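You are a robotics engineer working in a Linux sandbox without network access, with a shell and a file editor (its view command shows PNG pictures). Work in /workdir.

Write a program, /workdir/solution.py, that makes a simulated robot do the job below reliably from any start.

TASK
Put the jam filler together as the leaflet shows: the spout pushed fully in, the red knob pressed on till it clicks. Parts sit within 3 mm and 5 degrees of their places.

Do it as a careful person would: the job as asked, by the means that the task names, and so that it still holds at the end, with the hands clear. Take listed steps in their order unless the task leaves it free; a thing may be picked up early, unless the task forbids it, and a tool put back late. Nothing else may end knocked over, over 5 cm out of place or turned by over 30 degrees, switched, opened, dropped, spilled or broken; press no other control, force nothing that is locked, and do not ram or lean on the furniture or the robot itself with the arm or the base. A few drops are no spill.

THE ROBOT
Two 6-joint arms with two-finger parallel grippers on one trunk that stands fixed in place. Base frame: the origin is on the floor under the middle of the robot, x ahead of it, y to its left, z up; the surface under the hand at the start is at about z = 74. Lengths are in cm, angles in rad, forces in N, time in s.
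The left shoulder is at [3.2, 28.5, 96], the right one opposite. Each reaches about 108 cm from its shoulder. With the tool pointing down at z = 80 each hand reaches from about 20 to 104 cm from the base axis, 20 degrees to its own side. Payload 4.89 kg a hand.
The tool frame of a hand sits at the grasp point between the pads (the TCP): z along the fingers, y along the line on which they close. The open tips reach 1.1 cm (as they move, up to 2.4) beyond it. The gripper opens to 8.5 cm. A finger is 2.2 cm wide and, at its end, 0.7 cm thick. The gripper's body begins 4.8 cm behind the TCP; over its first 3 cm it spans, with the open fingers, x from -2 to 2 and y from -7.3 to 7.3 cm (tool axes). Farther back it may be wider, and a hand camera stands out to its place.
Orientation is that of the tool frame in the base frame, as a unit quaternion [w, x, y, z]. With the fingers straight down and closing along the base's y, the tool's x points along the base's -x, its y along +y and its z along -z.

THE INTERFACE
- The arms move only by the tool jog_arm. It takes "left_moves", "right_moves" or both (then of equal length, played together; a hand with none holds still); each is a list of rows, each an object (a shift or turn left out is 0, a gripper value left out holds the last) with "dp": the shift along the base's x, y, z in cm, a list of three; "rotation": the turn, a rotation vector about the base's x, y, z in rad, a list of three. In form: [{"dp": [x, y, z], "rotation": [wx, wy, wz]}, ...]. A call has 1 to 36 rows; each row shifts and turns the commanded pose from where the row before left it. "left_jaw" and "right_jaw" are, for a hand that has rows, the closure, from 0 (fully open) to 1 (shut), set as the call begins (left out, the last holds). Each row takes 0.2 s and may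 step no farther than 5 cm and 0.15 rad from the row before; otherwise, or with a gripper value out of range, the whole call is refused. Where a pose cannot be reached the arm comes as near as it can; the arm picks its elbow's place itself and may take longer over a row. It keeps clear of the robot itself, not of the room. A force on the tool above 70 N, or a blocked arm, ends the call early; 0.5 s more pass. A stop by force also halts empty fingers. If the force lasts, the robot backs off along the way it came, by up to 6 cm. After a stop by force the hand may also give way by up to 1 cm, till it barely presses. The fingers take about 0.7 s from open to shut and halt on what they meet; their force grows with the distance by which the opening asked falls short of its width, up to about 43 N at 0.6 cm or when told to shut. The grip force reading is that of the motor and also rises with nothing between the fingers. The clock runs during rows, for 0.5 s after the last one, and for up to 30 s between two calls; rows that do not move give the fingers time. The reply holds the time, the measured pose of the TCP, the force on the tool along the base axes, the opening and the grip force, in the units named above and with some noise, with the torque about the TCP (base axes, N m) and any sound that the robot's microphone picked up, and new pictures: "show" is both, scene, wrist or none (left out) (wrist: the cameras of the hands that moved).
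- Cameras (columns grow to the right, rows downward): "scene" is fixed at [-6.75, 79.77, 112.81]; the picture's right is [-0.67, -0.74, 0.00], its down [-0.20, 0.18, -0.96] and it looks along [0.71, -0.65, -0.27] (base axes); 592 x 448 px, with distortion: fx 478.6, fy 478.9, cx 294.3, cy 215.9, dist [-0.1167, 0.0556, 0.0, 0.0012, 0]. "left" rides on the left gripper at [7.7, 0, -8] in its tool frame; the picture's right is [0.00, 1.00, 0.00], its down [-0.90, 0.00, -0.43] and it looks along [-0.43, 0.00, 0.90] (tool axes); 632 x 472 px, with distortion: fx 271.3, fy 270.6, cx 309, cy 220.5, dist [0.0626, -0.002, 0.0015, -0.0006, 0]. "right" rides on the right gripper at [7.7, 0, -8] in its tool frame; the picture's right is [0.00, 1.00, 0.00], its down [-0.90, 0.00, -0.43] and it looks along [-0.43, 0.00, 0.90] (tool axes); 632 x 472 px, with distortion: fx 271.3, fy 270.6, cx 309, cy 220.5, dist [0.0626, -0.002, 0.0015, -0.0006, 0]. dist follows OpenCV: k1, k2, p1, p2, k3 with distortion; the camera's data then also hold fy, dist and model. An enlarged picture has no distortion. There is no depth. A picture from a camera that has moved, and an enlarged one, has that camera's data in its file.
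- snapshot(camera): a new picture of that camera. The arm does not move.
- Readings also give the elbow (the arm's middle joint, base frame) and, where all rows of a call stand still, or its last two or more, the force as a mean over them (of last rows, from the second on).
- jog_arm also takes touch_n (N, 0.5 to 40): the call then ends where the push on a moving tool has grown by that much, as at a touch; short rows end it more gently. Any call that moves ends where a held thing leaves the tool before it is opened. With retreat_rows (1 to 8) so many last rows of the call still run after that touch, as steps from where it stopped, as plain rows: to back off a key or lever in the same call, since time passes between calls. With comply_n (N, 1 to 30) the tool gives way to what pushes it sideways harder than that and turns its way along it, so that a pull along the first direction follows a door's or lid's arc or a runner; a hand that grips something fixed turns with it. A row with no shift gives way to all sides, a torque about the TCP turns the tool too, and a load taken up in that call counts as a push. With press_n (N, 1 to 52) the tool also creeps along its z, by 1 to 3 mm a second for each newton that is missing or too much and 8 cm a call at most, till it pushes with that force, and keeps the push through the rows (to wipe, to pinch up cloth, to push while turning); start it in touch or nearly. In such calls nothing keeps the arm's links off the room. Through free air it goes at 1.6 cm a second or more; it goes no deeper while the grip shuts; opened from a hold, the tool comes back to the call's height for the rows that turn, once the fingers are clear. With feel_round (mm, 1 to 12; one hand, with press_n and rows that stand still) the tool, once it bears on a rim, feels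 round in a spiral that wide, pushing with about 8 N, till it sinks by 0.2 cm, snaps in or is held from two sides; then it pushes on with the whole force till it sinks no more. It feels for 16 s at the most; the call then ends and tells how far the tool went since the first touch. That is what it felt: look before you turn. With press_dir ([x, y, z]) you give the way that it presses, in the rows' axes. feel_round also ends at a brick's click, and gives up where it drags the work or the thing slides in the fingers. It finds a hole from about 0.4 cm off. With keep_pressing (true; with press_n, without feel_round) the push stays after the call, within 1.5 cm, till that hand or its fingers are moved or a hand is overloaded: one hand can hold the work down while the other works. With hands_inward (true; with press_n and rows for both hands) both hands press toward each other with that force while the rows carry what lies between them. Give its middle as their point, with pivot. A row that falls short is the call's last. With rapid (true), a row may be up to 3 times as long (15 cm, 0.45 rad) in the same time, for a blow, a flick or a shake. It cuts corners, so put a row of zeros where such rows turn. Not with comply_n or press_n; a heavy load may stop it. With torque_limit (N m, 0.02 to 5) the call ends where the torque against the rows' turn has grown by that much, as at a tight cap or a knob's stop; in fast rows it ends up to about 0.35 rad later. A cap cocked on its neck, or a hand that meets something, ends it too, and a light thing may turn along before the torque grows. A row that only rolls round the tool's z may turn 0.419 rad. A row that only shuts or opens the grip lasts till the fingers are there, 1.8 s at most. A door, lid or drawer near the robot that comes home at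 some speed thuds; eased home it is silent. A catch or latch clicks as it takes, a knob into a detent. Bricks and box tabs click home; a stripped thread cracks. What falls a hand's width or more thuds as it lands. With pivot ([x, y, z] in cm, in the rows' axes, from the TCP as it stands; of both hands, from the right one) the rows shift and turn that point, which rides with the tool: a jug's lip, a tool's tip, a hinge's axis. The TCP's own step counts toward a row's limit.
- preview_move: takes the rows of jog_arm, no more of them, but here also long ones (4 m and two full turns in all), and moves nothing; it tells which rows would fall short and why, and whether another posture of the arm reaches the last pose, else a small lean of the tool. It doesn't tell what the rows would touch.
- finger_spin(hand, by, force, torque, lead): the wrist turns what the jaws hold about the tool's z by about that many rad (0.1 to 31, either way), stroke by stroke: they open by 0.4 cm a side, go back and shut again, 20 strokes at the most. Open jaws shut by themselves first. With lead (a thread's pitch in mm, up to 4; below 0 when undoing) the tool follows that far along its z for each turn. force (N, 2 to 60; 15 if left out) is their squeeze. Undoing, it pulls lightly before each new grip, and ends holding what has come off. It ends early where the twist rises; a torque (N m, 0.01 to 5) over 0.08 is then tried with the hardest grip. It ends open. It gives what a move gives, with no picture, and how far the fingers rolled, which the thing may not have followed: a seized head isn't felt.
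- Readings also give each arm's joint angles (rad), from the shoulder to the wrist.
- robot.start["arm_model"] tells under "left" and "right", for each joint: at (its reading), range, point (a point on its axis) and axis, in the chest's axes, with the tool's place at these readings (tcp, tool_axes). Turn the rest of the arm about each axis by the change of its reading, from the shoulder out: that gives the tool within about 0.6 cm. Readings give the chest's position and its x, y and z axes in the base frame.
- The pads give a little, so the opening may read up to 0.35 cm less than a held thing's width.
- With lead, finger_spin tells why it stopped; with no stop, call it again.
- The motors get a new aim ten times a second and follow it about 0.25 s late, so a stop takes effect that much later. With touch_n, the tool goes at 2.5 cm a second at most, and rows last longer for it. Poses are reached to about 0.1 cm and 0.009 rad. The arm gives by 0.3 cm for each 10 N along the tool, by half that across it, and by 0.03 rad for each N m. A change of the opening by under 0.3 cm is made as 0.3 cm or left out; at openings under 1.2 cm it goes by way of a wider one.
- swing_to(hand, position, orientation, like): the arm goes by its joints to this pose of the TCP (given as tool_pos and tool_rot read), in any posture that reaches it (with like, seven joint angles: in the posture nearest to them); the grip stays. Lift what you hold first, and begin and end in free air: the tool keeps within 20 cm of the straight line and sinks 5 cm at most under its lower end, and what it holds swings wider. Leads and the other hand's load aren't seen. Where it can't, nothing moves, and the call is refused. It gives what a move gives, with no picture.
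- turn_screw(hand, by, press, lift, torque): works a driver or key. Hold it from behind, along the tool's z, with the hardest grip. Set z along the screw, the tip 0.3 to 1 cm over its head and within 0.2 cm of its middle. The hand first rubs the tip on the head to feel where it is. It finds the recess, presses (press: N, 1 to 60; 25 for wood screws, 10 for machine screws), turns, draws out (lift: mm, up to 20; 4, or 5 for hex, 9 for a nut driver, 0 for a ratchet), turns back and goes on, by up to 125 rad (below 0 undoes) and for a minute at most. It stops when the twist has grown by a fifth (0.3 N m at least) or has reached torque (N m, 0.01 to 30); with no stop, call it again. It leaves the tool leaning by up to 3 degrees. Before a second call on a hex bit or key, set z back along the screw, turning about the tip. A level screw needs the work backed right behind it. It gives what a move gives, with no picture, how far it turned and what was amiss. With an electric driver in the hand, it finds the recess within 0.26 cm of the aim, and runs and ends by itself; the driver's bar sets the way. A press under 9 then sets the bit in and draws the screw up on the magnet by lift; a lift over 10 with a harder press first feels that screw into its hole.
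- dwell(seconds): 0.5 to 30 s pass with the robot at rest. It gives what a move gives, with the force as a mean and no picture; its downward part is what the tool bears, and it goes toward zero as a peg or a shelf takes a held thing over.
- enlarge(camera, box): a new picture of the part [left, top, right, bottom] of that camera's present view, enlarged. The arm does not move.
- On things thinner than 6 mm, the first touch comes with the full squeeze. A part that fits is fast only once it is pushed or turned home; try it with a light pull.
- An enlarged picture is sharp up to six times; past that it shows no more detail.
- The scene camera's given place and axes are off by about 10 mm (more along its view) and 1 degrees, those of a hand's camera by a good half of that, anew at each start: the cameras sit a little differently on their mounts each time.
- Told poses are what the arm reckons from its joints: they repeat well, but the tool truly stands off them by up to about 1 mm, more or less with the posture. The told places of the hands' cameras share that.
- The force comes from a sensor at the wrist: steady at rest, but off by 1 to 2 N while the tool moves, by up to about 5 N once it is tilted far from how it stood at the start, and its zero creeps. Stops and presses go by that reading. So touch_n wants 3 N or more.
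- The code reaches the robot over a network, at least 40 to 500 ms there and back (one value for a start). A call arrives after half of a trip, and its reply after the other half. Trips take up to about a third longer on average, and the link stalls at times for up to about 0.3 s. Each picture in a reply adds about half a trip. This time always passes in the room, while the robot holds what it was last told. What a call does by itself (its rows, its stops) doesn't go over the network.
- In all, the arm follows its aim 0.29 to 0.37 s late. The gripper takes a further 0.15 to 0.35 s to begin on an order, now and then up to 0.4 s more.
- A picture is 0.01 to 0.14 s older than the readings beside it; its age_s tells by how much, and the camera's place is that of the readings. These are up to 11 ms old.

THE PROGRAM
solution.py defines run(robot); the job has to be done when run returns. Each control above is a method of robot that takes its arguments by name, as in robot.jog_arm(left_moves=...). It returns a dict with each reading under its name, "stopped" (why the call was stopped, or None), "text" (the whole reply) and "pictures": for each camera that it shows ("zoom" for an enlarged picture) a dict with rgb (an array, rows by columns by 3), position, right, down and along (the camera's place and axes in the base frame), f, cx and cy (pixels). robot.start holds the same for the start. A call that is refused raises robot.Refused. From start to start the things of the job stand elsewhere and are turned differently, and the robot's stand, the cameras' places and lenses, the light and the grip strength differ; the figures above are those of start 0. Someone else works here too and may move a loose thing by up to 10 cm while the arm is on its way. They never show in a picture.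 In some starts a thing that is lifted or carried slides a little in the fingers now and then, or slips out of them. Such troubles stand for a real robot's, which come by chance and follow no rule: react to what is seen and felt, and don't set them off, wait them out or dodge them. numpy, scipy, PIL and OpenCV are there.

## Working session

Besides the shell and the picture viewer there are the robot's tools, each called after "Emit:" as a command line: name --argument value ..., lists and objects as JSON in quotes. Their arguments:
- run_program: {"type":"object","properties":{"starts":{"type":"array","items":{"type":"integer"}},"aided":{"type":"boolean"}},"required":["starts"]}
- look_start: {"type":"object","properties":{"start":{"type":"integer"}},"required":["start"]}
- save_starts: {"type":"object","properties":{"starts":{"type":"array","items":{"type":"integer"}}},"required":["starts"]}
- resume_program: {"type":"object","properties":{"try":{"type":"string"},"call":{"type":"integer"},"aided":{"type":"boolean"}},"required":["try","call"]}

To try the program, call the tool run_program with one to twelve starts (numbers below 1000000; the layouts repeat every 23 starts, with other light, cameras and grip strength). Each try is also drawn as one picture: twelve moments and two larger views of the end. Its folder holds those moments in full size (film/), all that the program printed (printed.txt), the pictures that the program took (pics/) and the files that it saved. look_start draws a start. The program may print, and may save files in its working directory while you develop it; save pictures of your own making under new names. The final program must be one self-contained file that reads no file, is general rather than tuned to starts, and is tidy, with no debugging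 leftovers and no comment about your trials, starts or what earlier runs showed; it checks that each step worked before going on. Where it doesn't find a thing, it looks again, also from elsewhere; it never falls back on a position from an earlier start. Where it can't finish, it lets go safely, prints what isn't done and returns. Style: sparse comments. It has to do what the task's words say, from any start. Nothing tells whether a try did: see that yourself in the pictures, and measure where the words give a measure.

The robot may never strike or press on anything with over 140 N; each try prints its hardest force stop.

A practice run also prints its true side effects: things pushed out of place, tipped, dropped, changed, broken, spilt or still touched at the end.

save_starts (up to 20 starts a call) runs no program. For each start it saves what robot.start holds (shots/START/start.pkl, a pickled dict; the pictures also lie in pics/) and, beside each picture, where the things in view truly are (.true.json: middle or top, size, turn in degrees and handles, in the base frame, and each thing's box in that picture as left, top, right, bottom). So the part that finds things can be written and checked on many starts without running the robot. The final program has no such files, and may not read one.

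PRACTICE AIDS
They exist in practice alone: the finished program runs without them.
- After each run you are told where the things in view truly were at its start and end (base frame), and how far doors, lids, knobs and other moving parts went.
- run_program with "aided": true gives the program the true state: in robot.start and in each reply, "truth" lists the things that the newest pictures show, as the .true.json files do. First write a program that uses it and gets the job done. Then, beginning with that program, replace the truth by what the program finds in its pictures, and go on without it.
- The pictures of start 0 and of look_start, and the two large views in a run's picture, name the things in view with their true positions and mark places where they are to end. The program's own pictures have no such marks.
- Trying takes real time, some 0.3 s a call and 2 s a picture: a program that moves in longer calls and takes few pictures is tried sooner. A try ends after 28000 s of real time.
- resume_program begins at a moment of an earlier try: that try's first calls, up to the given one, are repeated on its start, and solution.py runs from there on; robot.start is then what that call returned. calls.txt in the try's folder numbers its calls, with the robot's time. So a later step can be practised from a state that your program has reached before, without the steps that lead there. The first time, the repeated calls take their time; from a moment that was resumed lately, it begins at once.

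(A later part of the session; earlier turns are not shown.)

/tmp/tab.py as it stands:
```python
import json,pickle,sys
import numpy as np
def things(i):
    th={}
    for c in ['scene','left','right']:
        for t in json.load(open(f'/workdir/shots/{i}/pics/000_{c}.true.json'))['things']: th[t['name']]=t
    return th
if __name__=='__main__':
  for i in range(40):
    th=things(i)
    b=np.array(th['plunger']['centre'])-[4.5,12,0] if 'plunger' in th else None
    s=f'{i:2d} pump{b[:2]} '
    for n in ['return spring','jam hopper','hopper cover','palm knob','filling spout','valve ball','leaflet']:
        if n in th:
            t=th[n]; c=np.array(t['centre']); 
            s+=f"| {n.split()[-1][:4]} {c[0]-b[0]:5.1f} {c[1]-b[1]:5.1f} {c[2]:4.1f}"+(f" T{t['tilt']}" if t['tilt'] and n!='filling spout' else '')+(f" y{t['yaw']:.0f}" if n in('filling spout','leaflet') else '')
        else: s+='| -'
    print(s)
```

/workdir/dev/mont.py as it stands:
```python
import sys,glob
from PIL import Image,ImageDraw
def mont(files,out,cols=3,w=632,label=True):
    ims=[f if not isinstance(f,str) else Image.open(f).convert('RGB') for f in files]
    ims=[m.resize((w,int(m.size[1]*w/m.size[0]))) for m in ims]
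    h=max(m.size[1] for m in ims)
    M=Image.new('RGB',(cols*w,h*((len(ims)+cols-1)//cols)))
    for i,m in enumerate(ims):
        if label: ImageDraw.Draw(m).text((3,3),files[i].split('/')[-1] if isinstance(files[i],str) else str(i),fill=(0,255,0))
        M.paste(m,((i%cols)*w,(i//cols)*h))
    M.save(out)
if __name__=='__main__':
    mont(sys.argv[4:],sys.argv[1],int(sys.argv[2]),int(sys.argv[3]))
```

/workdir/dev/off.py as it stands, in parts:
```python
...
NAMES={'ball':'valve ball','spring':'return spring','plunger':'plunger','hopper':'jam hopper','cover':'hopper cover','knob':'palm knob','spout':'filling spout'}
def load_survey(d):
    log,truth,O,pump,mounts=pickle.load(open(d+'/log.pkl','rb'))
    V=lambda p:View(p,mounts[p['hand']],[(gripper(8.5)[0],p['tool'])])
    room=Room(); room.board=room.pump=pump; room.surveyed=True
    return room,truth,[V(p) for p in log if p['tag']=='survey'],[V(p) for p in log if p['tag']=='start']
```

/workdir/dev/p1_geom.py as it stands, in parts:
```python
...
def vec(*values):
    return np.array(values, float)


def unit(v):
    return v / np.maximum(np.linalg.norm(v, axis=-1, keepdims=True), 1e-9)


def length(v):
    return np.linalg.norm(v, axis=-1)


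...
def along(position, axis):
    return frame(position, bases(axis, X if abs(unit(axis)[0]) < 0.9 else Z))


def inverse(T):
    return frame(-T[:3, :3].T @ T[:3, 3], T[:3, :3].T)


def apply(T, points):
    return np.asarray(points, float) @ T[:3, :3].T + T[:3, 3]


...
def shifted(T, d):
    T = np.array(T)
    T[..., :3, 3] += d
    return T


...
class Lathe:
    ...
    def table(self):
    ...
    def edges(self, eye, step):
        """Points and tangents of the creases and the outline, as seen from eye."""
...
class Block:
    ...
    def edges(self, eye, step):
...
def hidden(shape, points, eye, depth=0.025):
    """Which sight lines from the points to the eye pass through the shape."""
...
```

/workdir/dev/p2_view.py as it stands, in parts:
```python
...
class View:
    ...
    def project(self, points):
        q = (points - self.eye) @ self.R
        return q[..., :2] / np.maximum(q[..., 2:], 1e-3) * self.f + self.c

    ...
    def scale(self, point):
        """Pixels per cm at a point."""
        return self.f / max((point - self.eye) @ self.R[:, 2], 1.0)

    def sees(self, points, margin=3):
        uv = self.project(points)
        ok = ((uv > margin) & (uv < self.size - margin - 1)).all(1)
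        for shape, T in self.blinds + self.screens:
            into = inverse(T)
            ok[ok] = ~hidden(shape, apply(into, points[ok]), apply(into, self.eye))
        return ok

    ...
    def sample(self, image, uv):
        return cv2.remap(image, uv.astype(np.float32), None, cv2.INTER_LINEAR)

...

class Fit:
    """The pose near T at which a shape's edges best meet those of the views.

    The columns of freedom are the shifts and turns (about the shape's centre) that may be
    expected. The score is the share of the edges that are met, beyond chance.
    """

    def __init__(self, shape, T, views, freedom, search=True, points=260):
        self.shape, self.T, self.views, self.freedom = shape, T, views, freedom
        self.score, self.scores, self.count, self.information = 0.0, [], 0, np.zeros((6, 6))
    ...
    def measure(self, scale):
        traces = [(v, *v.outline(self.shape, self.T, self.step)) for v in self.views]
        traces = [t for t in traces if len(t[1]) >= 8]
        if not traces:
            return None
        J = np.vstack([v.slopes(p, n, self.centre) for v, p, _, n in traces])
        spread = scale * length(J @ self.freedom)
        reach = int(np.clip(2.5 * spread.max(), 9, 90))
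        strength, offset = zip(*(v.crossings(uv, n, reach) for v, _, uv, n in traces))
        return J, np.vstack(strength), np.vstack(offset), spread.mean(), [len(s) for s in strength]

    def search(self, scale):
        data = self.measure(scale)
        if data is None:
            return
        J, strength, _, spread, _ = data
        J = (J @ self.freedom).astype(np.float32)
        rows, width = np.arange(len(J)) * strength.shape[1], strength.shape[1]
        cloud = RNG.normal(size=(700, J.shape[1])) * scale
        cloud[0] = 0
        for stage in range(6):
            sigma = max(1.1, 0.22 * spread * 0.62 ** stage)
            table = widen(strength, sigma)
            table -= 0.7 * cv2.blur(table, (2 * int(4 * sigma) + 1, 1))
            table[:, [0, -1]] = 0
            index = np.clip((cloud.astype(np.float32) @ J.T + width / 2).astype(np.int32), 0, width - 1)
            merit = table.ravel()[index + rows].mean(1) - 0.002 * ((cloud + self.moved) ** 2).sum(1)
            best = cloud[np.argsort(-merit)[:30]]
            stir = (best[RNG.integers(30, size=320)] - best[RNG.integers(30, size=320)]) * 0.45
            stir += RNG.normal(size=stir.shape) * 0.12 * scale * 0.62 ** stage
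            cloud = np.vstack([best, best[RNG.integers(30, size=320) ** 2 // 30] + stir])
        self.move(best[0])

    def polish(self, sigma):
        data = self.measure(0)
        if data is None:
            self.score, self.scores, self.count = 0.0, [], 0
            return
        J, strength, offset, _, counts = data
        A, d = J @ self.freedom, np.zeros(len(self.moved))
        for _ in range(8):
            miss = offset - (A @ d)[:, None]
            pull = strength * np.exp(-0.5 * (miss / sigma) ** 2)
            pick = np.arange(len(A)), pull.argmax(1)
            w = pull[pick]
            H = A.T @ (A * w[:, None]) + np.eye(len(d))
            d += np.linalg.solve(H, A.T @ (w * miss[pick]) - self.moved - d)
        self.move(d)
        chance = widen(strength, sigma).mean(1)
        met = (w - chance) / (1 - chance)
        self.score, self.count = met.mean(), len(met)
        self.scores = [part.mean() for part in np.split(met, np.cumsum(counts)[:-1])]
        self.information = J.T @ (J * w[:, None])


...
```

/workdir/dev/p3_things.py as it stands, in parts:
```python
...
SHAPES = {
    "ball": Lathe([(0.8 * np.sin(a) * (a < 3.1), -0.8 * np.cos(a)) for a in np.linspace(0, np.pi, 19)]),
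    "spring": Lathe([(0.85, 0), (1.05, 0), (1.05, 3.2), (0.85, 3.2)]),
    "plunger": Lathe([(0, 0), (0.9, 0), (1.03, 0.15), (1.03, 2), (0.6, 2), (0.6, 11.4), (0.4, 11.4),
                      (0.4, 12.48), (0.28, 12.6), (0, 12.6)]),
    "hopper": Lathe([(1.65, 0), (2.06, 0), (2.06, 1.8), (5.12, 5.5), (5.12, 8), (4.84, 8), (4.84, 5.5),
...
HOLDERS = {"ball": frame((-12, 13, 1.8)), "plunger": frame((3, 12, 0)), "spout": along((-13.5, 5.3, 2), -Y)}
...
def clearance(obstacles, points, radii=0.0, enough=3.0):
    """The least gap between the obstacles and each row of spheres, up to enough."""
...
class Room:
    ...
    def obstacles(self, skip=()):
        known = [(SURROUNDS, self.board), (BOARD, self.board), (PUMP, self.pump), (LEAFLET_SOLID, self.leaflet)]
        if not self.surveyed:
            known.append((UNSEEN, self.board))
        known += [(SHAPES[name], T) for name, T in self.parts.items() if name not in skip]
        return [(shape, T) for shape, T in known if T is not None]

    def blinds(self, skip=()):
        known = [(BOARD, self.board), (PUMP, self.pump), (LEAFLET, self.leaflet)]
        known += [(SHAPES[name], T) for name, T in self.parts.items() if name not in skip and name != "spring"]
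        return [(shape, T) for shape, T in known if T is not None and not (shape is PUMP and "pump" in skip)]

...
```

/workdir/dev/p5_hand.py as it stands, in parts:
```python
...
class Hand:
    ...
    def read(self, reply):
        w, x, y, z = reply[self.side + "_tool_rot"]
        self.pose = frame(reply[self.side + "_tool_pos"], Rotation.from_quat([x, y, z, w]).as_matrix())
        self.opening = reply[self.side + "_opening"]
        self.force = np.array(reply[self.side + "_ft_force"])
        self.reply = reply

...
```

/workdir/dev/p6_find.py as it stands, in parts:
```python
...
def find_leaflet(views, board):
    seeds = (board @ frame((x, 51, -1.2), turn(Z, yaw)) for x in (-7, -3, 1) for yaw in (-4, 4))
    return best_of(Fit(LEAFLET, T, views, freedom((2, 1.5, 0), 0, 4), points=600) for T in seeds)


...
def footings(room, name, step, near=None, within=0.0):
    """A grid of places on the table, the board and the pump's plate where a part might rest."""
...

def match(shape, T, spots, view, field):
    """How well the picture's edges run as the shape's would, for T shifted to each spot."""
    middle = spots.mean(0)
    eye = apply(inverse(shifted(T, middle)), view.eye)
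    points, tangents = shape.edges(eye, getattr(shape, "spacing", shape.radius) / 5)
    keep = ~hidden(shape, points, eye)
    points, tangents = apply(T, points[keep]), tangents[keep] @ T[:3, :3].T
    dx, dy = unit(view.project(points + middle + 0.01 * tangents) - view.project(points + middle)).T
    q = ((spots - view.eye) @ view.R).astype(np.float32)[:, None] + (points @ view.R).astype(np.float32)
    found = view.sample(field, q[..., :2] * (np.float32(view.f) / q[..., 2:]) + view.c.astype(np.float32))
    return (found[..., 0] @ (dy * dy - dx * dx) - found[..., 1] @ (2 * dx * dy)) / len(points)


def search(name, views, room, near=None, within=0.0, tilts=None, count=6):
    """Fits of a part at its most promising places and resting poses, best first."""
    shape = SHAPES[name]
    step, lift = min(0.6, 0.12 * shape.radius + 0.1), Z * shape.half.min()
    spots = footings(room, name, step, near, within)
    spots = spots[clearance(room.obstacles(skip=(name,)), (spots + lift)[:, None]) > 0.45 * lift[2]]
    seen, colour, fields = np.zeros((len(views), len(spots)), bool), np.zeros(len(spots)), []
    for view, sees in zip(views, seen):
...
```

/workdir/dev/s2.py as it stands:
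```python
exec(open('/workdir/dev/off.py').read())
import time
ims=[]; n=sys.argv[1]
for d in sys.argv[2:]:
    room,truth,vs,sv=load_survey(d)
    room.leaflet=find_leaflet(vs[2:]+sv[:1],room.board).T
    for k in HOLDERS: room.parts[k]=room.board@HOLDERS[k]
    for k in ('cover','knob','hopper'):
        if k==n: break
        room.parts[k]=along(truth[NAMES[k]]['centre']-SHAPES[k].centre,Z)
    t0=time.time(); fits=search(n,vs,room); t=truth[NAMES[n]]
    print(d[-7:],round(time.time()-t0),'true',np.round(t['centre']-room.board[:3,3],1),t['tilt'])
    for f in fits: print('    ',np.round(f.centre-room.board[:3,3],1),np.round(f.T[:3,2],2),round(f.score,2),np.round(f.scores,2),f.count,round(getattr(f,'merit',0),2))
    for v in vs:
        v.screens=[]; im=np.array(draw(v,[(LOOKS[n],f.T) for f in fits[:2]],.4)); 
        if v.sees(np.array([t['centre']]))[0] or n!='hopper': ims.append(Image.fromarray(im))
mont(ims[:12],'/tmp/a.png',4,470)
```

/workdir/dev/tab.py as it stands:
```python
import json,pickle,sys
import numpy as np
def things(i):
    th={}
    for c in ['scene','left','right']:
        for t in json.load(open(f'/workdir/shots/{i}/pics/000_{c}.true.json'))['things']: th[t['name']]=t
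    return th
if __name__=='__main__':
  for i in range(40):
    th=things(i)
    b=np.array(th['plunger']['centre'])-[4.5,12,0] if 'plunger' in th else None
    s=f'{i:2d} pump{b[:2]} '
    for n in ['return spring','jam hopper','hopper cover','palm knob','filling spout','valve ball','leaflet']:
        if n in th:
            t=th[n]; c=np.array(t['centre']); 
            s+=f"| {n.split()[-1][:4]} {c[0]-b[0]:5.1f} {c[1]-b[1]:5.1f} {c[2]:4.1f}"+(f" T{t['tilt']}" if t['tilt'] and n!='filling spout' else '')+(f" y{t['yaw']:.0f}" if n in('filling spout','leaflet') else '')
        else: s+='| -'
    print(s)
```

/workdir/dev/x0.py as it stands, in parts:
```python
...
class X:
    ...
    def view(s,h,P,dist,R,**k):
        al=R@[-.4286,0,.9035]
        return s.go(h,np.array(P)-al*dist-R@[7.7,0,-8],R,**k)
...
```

View /tmp/a.png

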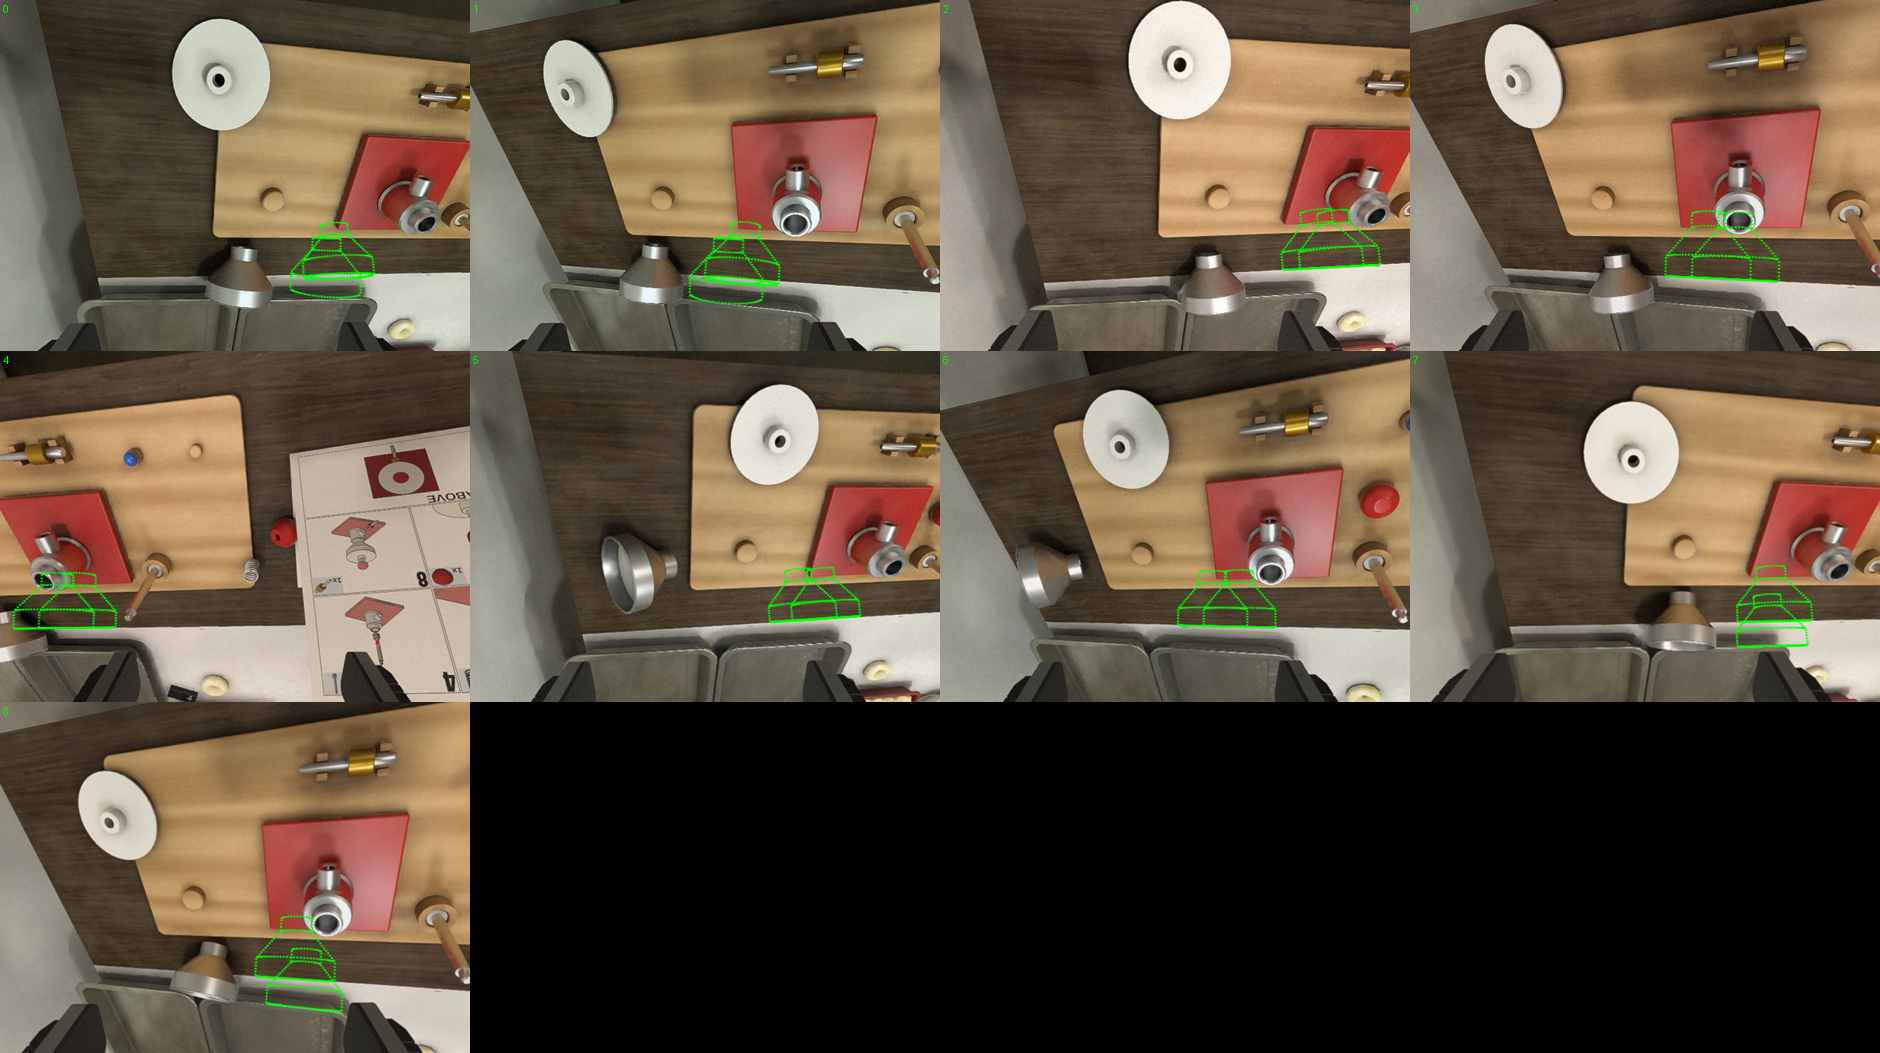

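```bash
cd /workdir/dev; python3 - <<'E'
import re
s=open('p2_view.py').read()
s=s.replace('''class Fit:
    """The pose near''','''def shares(uv, cell):
    """Weights by which edges that fall together in the picture count only once."""
    return 1 / np.maximum(1 - ((uv[:, None] - uv) ** 2).sum(2) / cell ** 2, 0).sum(1)


class Fit:
    """The pose near''')
s=s.replace('''        return J, np.vstack(strength), np.vstack(offset), spread.mean(), [len(s) for s in strength]
''','''        weights = [shares(uv, 1.3 * self.step * v.scale(self.centre)) for v, _, uv, _ in traces]
        return J, np.vstack(strength), np.vstack(offset), spread.mean(), weights
''')
s=s.replace('''        J, strength, _, spread, _ = data
''','''        J, strength, _, spread, weights = data
        weights = np.concatenate(weights, dtype=np.float32)
''')
s=s.replace('''merit = table.ravel()[index + rows].mean(1) - 0.002''','''merit = table.ravel()[index + rows] @ weights / weights.sum() - 0.002''')
s=s.replace('''J, strength, offset, _, counts = data''','''J, strength, offset, _, weights = data''')
s=s.replace('''        self.score, self.count = met.mean(), len(met)
        self.scores = [part.mean() for part in np.split(met, np.cumsum(counts)[:-1])]
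''','''        self.score, self.count = np.average(met, weights=np.concatenate(weights)), len(met)
        parts = np.split(met, np.cumsum([len(some) for some in weights])[:-1])
        self.scores = [np.average(part, weights=some) for part, some in zip(parts, weights)]
''')
open('p2_view.py','w').write(s)
s=open('p6_find.py').read()
a=s.index('def match('); b=s.index('def search(')
s=s[:a]+'''def match(shape, T, spots, view, field):
    """How well the picture's edges run as the shape's would, in every direction, for T shifted to each spot."""
    middle = spots.mean(0)
    eye, step = apply(inverse(shifted(T, middle)), view.eye), getattr(shape, "spacing", shape.radius) / 5
    points, tangents = shape.edges(eye, step)
    keep = ~hidden(shape, points, eye)
    points, tangents = apply(T, points[keep]), tangents[keep] @ T[:3, :3].T
    uv = view.project(points + middle)
    dx, dy = unit(view.project(points + middle + 0.01 * tangents) - uv).T
    way = np.column_stack([dy * dy - dx * dx, -2 * dx * dy])
    groups = np.maximum(way @ vec((1, 0, -1, 0), (0, 1, 0, -1)), 0) ** 2
    groups *= shares(uv, 1.3 * step * view.scale(middle))[:, None]
    groups /= groups.sum(0) + 0.5
    q = ((spots - view.eye) @ view.R).astype(np.float32)[:, None] + (points @ view.R).astype(np.float32)
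    found = view.sample(field, q[..., :2] * (np.float32(view.f) / q[..., 2:]) + view.c.astype(np.float32))
    met = found.reshape(len(spots), -1) @ (way[:, :, None] * groups[:, None]).reshape(-1, 4).astype(np.float32)
    return met.mean(1) - 0.7 * met.std(1)


'''+s[b:]
open('p6_find.py','w').write(s)
E
time python3 s2.py hopper ../runs/018_start48 ../runs/018_start58 ../runs/017_start8 ../runs/018_start66
```

```text
start48 21 true [ 12.8 -21.4   2.5] 62
     [ 12.9 -21.5   2.5] [ 0.86 -0.1   0.5 ] 0.54 [0.52 0.56 0.43] 240 0
     [18.4 34.6  3.2] [0.5  0.51 0.7 ] 0.21 [0.31 0.2 ] 117 0
     [18.9 37.   2.6] [0.85 0.17 0.5 ] 0.16 [0.16] 127 0
     [16.3 32.7  3.4] [0.27 0.69 0.67] 0.11 [0.   0.14] 144 0
     [-4.1 -4.9  5. ] [-0.09  0.9   0.42] 0.07 [ 0.11  0.08 -0.    0.07] 459 0
     [-6.4  5.4  5.8] [ 0.18 -0.66  0.73] 0.07 [0.01 0.05 0.14 0.05] 486 0
start58 22 true [ 14.4 -17.8   2.5] 61
     [ 14.3 -17.9   2.5] [0.86 0.1  0.5 ] 0.5 [0.53 0.52 0.43 0.54] 323 0
     [15.9 33.7  3.4] [0.43 0.44 0.79] 0.11 [0.03 0.17] 153 0
     [18.8 36.4  2.7] [0.82 0.19 0.54] 0.1 [-0.01  0.13] 135 0
     [20.7 34.5  3.3] [0.25 0.59 0.77] 0.08 [-0.    0.12] 138 0
     [-6.5  5.3  5.9] [ 0.17 -0.65  0.74] 0.06 [0.01 0.04 0.11 0.04] 482 0
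     [-6.2 -5.3  6.3] [0.2  0.56 0.81] 0.04 [ 0.1   0.04  0.05 -0.01] 522 0
_start8 20 true [  2.3 -32.5   2.6] 61
     [  2.3 -32.6   2.6] [-0.08 -0.87  0.49] 0.6 [0.65 0.52] 291 0
     [19.7 34.3  1.9] [0.61 0.73 0.31] 0.19 [0.12 0.2 ] 156 0
     [16.6 33.   3.5] [0.12 0.59 0.8 ] 0.1 [0.02 0.14] 140 0
     [-4.1  4.   5.5] [-0.03 -0.03 -1.  ] 0.08 [0.08 0.1  0.06 0.09] 438 0
     [-6.4 -4.6  5.1] [0.21 0.65 0.73] 0.06 [0.09 0.04 0.1  0.02] 503 0
     [-6.7  6.2  5.9] [-0.06  0.05  1.  ] 0.04 [0.09 0.04 0.03 0.05] 562 0
start66 21 true [ 12.2 -17.2   3.2] 38
     [ 12.1 -17.1   3.2] [ 0.61 -0.1   0.79] 0.64 [0.65 0.64 0.63 0.68] 354 0
     [21.2 33.5  3.9] [0.44 0.23 0.87] 0.18 [0.18] 139 0
     [-12.8 -27.1   4.3] [0.31 0.48 0.82] 0.09 [0.14 0.05] 330 0
     [-3.4  3.9  4.8] [-0.09  0.9   0.42] 0.07 [0.04 0.08 0.03 0.12] 505 0
     [-4.2 -4.9  5. ] [-0.08  0.91  0.41] 0.07 [0.08 0.06 0.06 0.05] 468 0
     [-6.4  5.5  5.8] [ 0.15 -0.66  0.74] 0.06 [-0.01  0.03  0.12  0.06] 476 0
real	1m32.754s
user	1m36.110s
sys	0m0.384s
```

View /tmp/a.png

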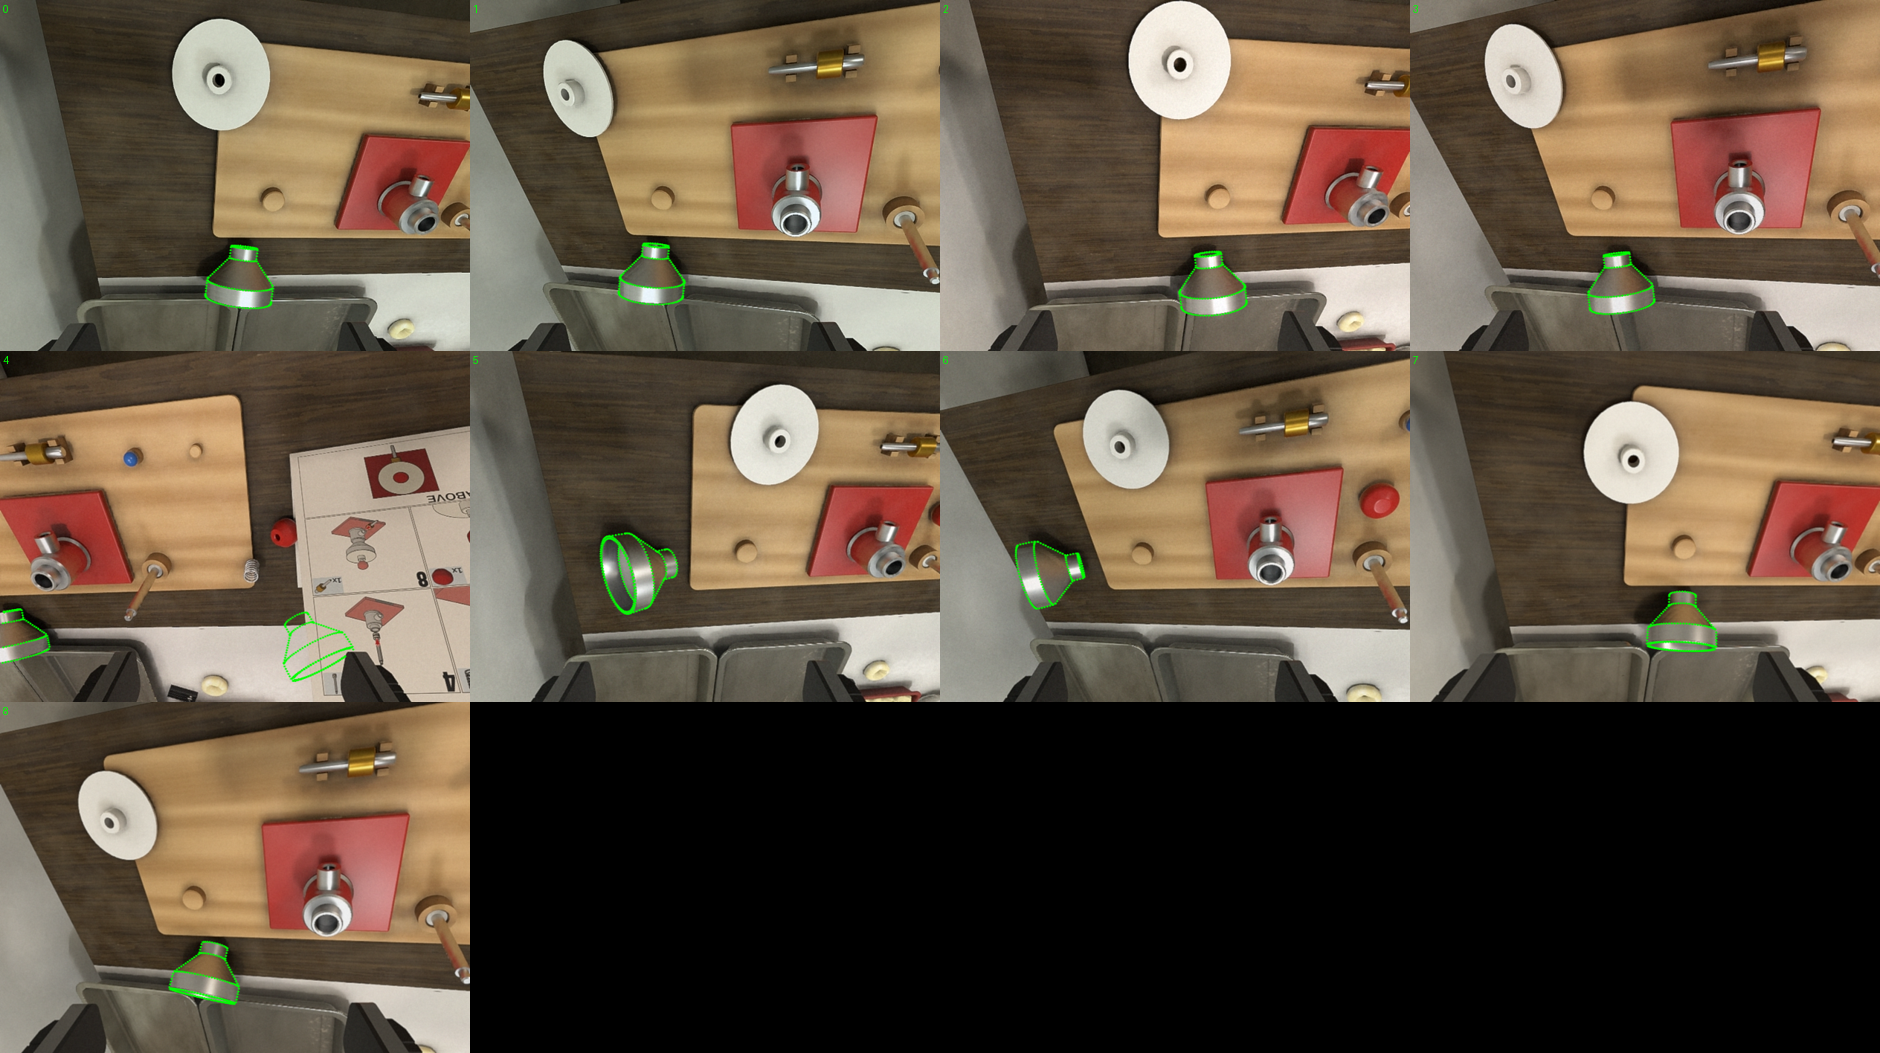

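```bash
cd /workdir/dev; cat > s3.py <<'E'
exec(open('/workdir/dev/off.py').read())
ims=[]
for d in sorted(glob.glob('../runs/01[78]_*')):
    room,truth,vs,sv=load_survey(d); c=np.array(truth['return spring']['centre'])
    k=0
    for v in vs[::-1]:
        if v.sees(c[None],30)[0] and k<1:
            u=v.project(c).astype(int); k+=1
            a=np.pad(v.rgb,((50,50),(50,50),(0,0)))[u[1]:u[1]+100,u[0]:u[0]+100]
            b=np.pad(v.busy,50)[u[1]:u[1]+100,u[0]:u[0]+100]
            ims.append(Image.fromarray(np.hstack([a,np.dstack([b*255]*3).astype(np.uint8)])))
            print(d[-7:],round(v.scale(c),1),round(v.grain,1),v.size)
mont(ims,'/tmp/a.png',4,480)
E
python3 s3.py
```

```text
_start1 10.7 1.7 [632. 472.]
start10 14.7 1.8 [632. 472.]
_start3 8.1 1.7 [632. 472.]
_start6 12.3 2.0 [632. 472.]
_start7 8.9 2.2 [632. 472.]
_start8 9.3 1.9 [632. 472.]
start48 11.0 2.0 [632. 472.]
start57 10.1 1.5 [632. 472.]
start58 8.6 1.9 [632. 472.]
start59 10.0 1.9 [632. 472.]
start60 8.4 2.4 [632. 472.]
start61 8.6 2.0 [632. 472.]
start62 9.8 1.5 [632. 472.]
start63 11.1 1.7 [632. 472.]
start65 13.0 1.9 [632. 472.]
start66 12.2 1.9 [632. 472.]
start68 10.9 1.8 [632. 472.]
```

View /tmp/a.png

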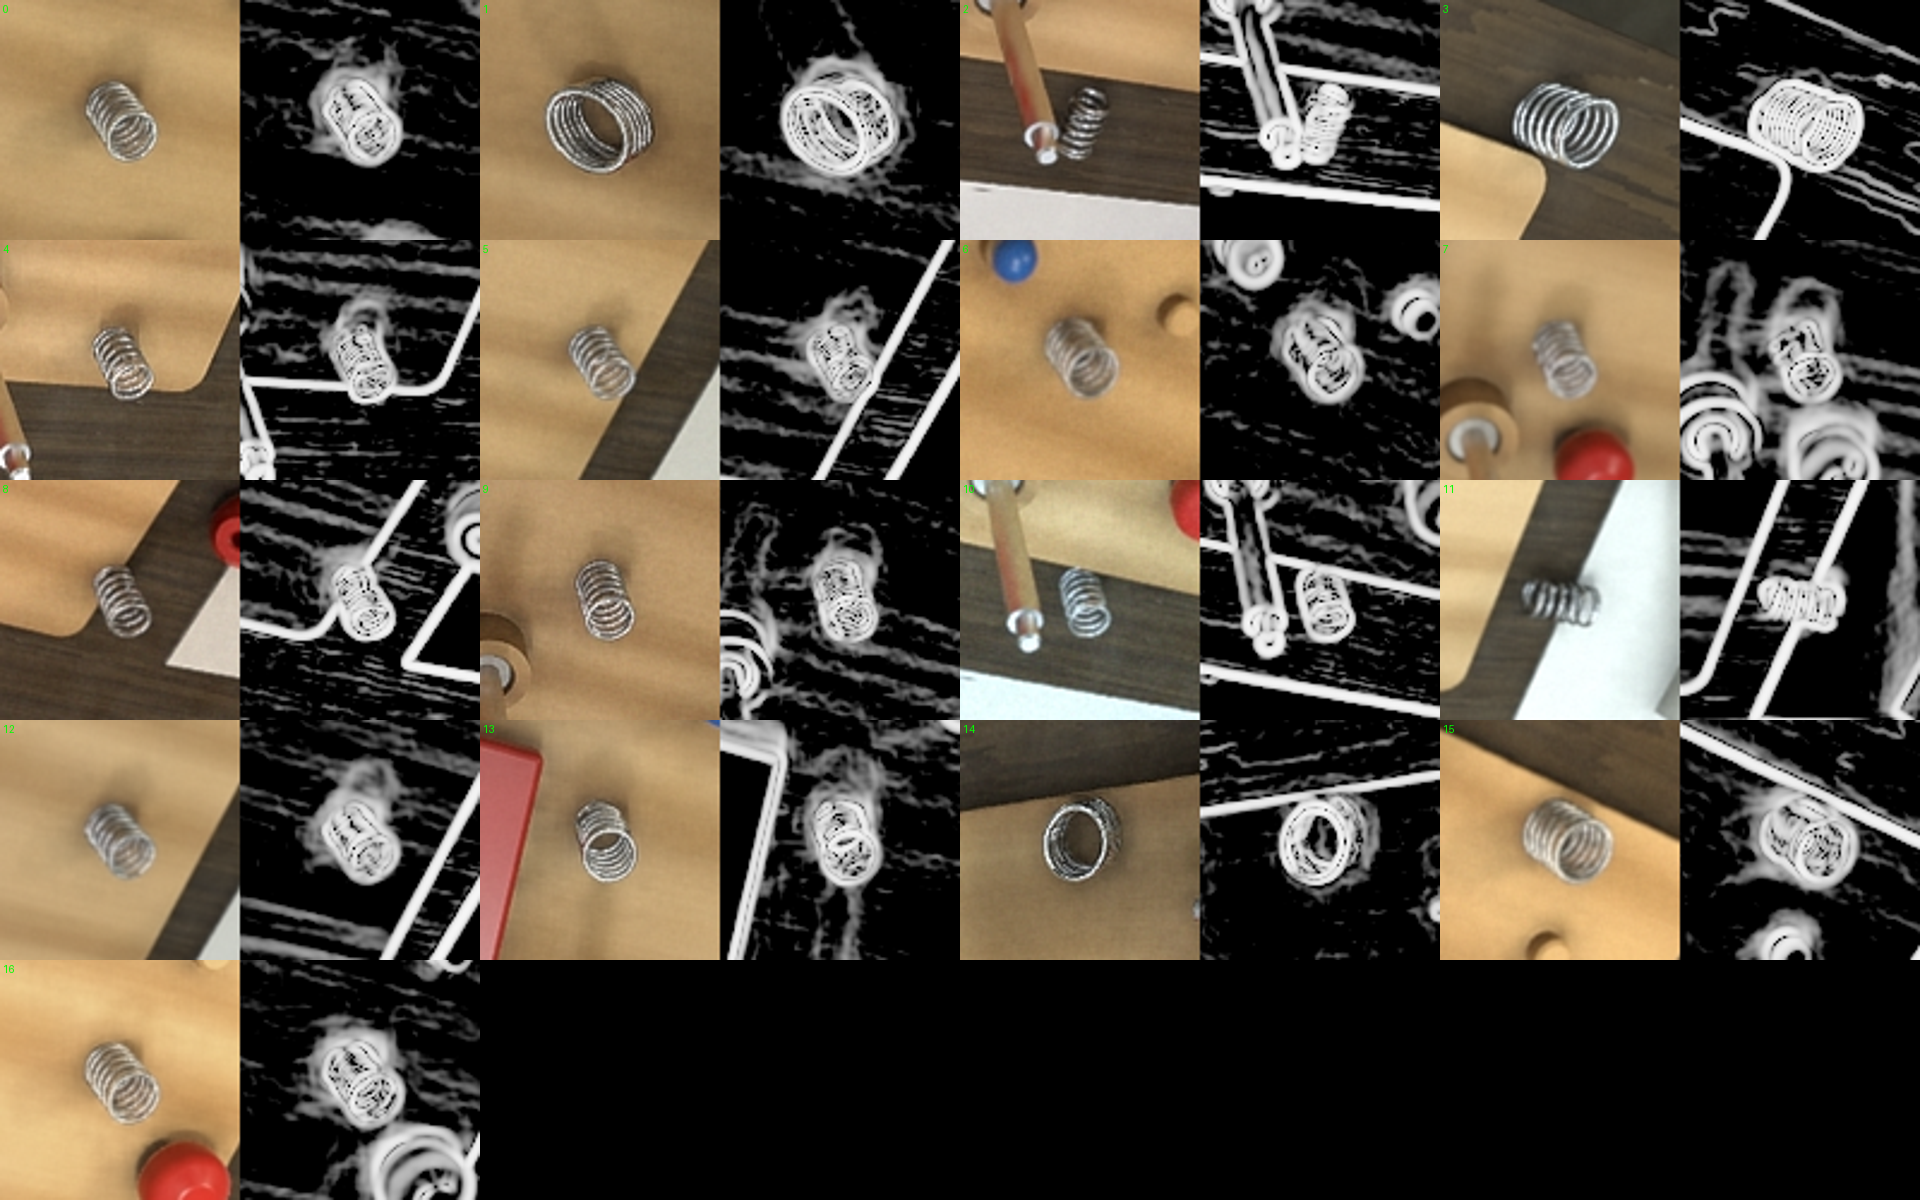

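```bash
cd /workdir/dev; cat > s4.py <<'E'
exec(open('/workdir/dev/off.py').read())
ims=[]
def rip(v,size):
    k=cv2.getStructuringElement(cv2.MORPH_ELLIPSE,(int(0.25*size)*2+3,)*2)
    g=cv2.GaussianBlur(v.rgb.astype(np.float32),(0,0),0.6)
    r=(cv2.morphologyEx(g,cv2.MORPH_CLOSE,k)-cv2.morphologyEx(g,cv2.MORPH_OPEN,k)).max(2)
    return np.clip((r-1.5*np.median(r))/25,0,1)
for d in sorted(glob.glob('../runs/01[78]_*')):
    room,truth,vs,sv=load_survey(d); c=np.array(truth['return spring']['centre'])
    room.leaflet=find_leaflet(vs[2:]+sv[:1],room.board).T
    for k in HOLDERS: room.parts[k]=room.board@HOLDERS[k]
    for k in ('cover','knob','hopper'):
        if truth[NAMES[k]]['tilt']<20: room.parts[k]=along(truth[NAMES[k]]['centre']-SHAPES[k].centre,Z)
        else: room.parts[k]=search(k,vs,room,np.array(truth[NAMES[k]]['centre']),2,count=2)[0].T
    spots=footings(room,'spring',.33); lift=Z*1.3
    spots=spots[clearance(room.obstacles(), (spots + lift)[:, None]) > 0.45]
    col=np.zeros(len(spots)); n=col*0
    for v in vs:
        v.screens=room.blinds(); s=v.sees(spots+lift); size=v.scale(spots[s].mean(0))
        sh=cv2.blur(rip(v,size),(int(2*size),)*2); a,b=v.project(spots[s]+lift).astype(int).T
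        col[s]+=sh[b,a]; n+=s
    col/=n+.3
    out=[]
    for k in range(4):
        j=col.argmax(); out.append(f"{col[j]:.2f}"+('*' if length(spots[j]+lift-c)<1.5 else str(np.round(spots[j]-room.board[:3,3])))+f" n{n[j]:.0f}"); col[length(spots-spots[j])<3]=0
    print(d[-7:],out,flush=True)
    ims.append(Image.fromarray((rip(vs[3],10)*255).astype(np.uint8)).convert('RGB'))
mont(ims[:8],'/tmp/a.png',4,480)
E
time python3 s4.py
```

```text
_start1 ['0.84* n2', '0.44[-3.  2.  2.] n3', '0.44[-3. -2.  2.] n3', '0.39[  5. -21.   0.] n2']
start10 ['0.56* n3', '0.43[-3. -2.  2.] n3', '0.42[-3.  2.  2.] n3', '0.38[  6. -18.   0.] n1']
_start3 ['0.72* n2', '0.50[ 8. 19.  0.] n2', '0.46[-3.  2.  2.] n3', '0.45[-3. -2.  2.] n3']
_start6 ['0.62* n2', '0.48[-3.  2.  2.] n3', '0.42[-3. -2.  2.] n3', '0.41[-19.  27.  -1.] n1']
_start7 ['0.83* n2', '0.48[-3.  2.  2.] n3', '0.46[-3. -2.  2.] n3', '0.39[ 5. -1.  2.] n4']
_start8 ['0.83* n2', '0.44[-3. -2.  2.] n3', '0.43[-3.  2.  2.] n3', '0.37[5. 2. 2.] n4']
start48 ['0.59* n2', '0.39[-3.  2.  2.] n3', '0.38[-3. -2.  2.] n3', '0.34[ 5. -2.  2.] n4']
start57 ['0.74* n3', '0.46[-3.  2.  2.] n3', '0.45[-3. -2.  2.] n3', '0.44[ 15. -24.  -1.] n1']
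start58 ['0.79* n2', '0.43[-3. -2.  2.] n3', '0.42[-3.  2.  2.] n3', '0.37[-9. 32. -1.] n1']
start59 ['0.85* n2', '0.43[-3. -2.  2.] n3', '0.41[-3.  2.  2.] n3', '0.38[  7. -18.   0.] n2']
start60 ['0.77* n3', '0.44[  8. -19.   0.] n1', '0.44[-3. -2.  2.] n3', '0.43[-3.  2.  2.] n3']
start61 ['0.79* n2', '0.55[-3.  1.  2.] n2', '0.44[-2. -2.  2.] n3', '0.39[ 5. -2.  2.] n4']
start62 ['0.78* n2', '0.47[-3.  2.  2.] n3', '0.46[-3. -2.  2.] n3', '0.40[ 12. -20.  -1.] n1']
start63 ['0.89* n3', '0.49[-3.  2.  2.] n3', '0.45[-3. -2.  2.] n3', '0.42[5. 1. 2.] n4']
start65 ['0.72* n3', '0.53[-3.  1.  2.] n3', '0.44[-14.  32.  -1.] n2', '0.41[ 15. -24.  -1.] n1']
start66 ['0.66* n2', '0.44[-3.  2.  2.] n3', '0.42[-3. -2.  2.] n3', '0.36[ 5. -2.  2.] n4']
start68 ['0.84* n2', '0.51[-3.  2.  2.] n3', '0.48[-3. -2.  2.] n3', '0.44[-11.  38.  -1.] n2']
real	2m56.783s
user	2m59.821s
sys	0m0.524s
```

View /tmp/a.png

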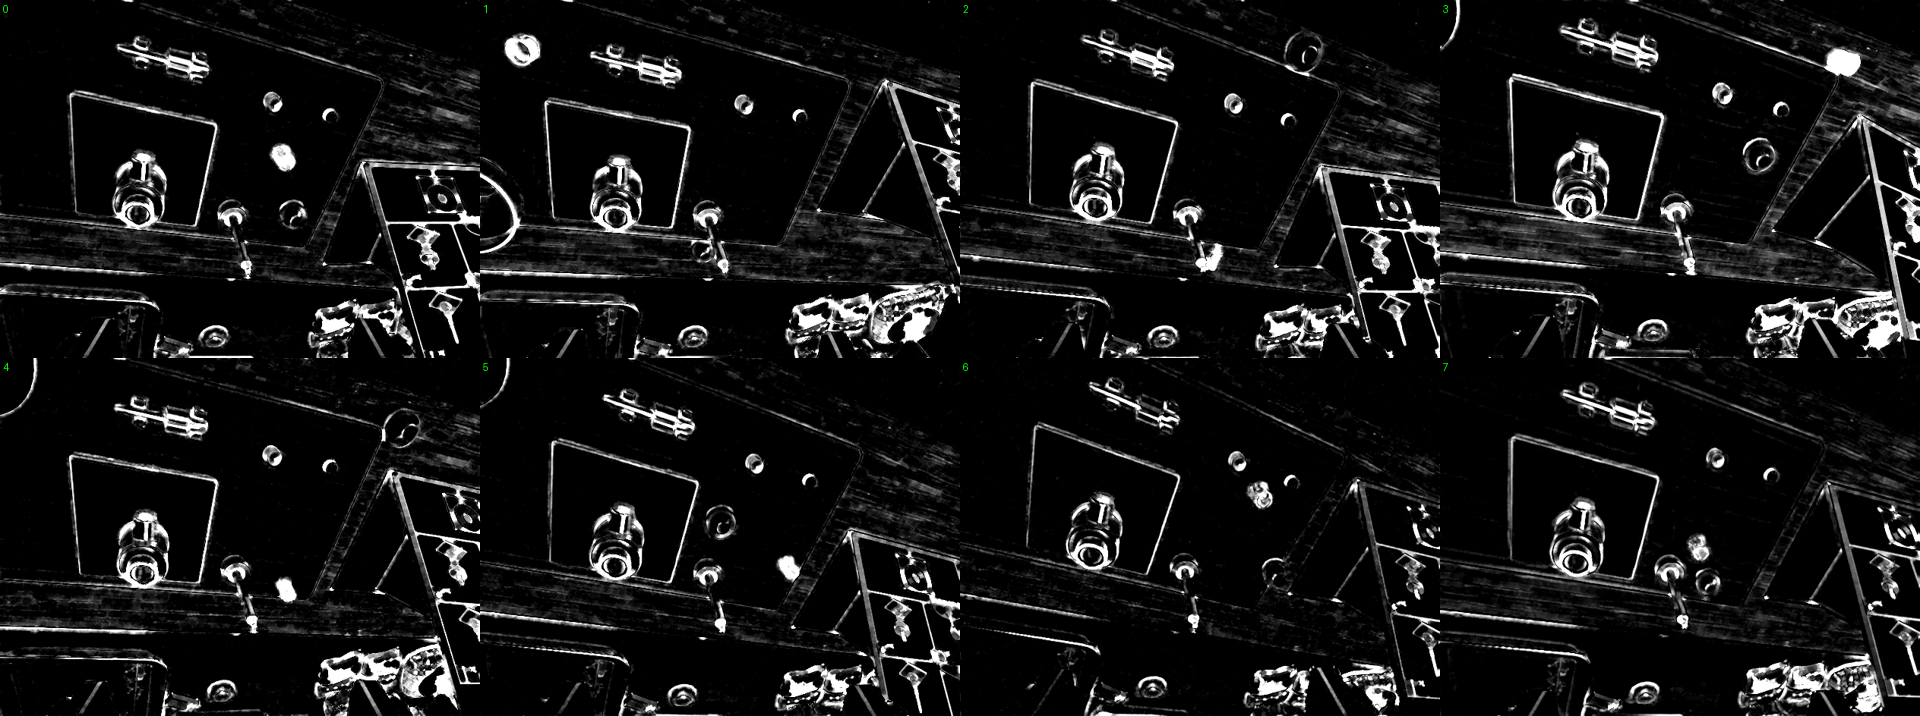

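```bash
cd /workdir/dev
ls; cat x2.py | head -70; cat ../runs/007_start0/calls.txt | cut -c1-170 | sed -n 1,30p; ls ../runs/007_start0/pics
```

```text
b1.py
ba.py
build.sh
c1.py
m1.py
m2.pkl
m2.py
m3.pkl
m3.py
m4.py
m5.py
m6.pkl
m6.py
m7.py
m8.py
m9.py
mont.py
off.py
p1_geom.py
p2_view.py
p3_things.py
p4_robot.py
p5_hand.py
p6_find.py
s1.py
s2.py
s3.py
s4.py
t1.py
tab.py
x0.py
x1.py
x2.py
x3.py
x4.py
x5.py
x6.py
x7.py
x8.py
x9.py
xdata.py


import pickle, time
def say(h,tag):
    r=h.reply
    print(tag,'|',np.round(h.pose[:3,3]-O,2),'F',np.round(h.force,1),'M',r[h.side+'_wrist_torque'],'open',h.opening,r[h.side+'_gripper_force'],'|',r['stopped'],'|',[l for l in r['text'].split('\n') if not l.startswith(('left','right','chest','time','truth'))][:6])
def top(p,yaw=0): return frame(O+p,turn(Z,yaw)@DOWN)
def tr(robot,h,name):
    r=robot.snapshot(camera=h.side)
    for t in r['truth']:
        if t['name']==name: print('  truth',name,np.round(np.array(t['centre'])-O,2),t['tilt'],t['size'])
def run(robot):
    global O
    st=pickle.load(open('/workdir/shots/0/start.pkl','rb')) if 0 else None
    robot.start['pictures']={k:robot.snapshot(camera=k)['pictures'][k] for k in ('left','right')}
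    print(robot.start.keys())
    robot.start.setdefault('arm_model',{'left': {'point': [[6.0, 42.0, 0.0]]}, 'right': {'point': [[6.0, -42.0, 0.0]]}})
    room=Room(); L,R=Hand(robot,'left',room),Hand(robot,'right',room); L.other,R.other=R,L
    truth={t['name']:t for t in robot.start['truth']}
    O=vec(76,-6,75.2)
    room.board=room.pump=frame(O); room.surveyed=True
    room.leaflet=frame((71.7,45.4,74),turn(Z,7))
    P={'hopper':vec(83.6,-27,0)-O,'cover':vec(66.1,-26.6,0)-O,'knob':vec(60.1,13.6,0)-O}
    def pick(h,xy,ztip,w,wide,yaw=0,lift=22,ask=0):
        z=ztip+fingertip(w)
        h.jog([top(vec(*xy,22),yaw)],width=wide)
        h.jog([top(vec(*xy,z+2),yaw)]); h.jog([top(vec(*xy,z),yaw)],pace=1,touch_n=4); say(h,'down')
        h.jog(width=ask,still=6); say(h,'grip')
        h.jog([top(vec(*xy,z+3),yaw)],pace=1); h.jog([top(vec(*xy,lift),yaw)],still=3); say(h,'lift')
        h.picture(h.pose[:3,3]-2*Z,5)
    def down(h,xy,z0,z1,yaw=0,n=4,high=22):
        h.jog([top(vec(*xy,high),yaw),top(vec(*xy,z0),yaw)],still=2); say(h,'above'); h.picture(O+(0,0,z0-3),5)
        h.jog([top(vec(*xy,z1),yaw)],pace=.3,touch_n=n,still=2); say(h,'in'); h.picture(O+(0,0,z1-3),5)
    def free(h,w,name):
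        h.jog(width=w,still=6); say(h,'free'); h.jog([shifted(h.aim,Z*8)]); tr(robot,h,name)

    L.jog([top(vec(-10,25,32))])
    pick(R,P['hopper'][:2]+(0,4.98),6.0,.3,2.5,lift=30)
    down(R,(0,4.98),18,14,high=30); free(R,1.6,'jam hopper')
    R.jog([top(vec(0,4.98,30))])
    pick(R,P['cover'][:2],1.3,2.6,4.5,lift=27)
    down(R,(0,0),24,17,high=27); free(R,4,'hopper cover')
1 2.6 s jog_arm
2 4.3 s jog_arm
3 6.1 s jog_arm
4 7.6 s jog_arm
5 10.2 s jog_arm
6 11.7 s jog_arm
7 13.9 s jog_arm
8 14.1 s enlarge
9 16.9 s jog_arm
10 17.0 s enlarge
11 19.3 s jog_arm
12 19.4 s enlarge
13 21.9 s jog_arm
14 23.2 s jog_arm
15 23.3 s snapshot
16 24.6 s jog_arm
17 24.7 s enlarge
18 24.9 s snapshot
19 28.0 s jog_arm
20 29.7 s jog_arm
21 32.2 s jog_arm
22 34.7 s jog_arm
23 36.3 s jog_arm
24 38.4 s jog_arm
25 38.5 s enlarge
26 41.6 s jog_arm
27 41.7 s enlarge
28 43.7 s jog_arm
29 43.8 s enlarge
30 46.3 s jog_arm
000_left.json
000_left.png
000_right.json
000_right.png
000_scene.json
000_scene.png
010_zoom.json
010_zoom.png
013_zoom.json
013_zoom.png
015_zoom.json
015_zoom.png
019_left.json
019_left.png
021_zoom.json
021_zoom.png
022_left.json
022_left.png
031_zoom.json
031_zoom.png
034_zoom.json
034_zoom.png
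036_zoom.json
036_zoom.png
040_left.json
040_left.png
042_zoom.json
042_zoom.png
043_left.json
043_left.png
052_zoom.json
052_zoom.png
054_zoom.json
054_zoom.png
057_zoom.json
057_zoom.png
060_left.json
060_left.png
```

```bash
cd /workdir/dev; python3 mont.py /tmp/a.png 4 470 ../runs/007_start0/pics/0{10,13,15,21,31,34,36,42,52,54,57}_zoom.png
```

```text
(no output)
```

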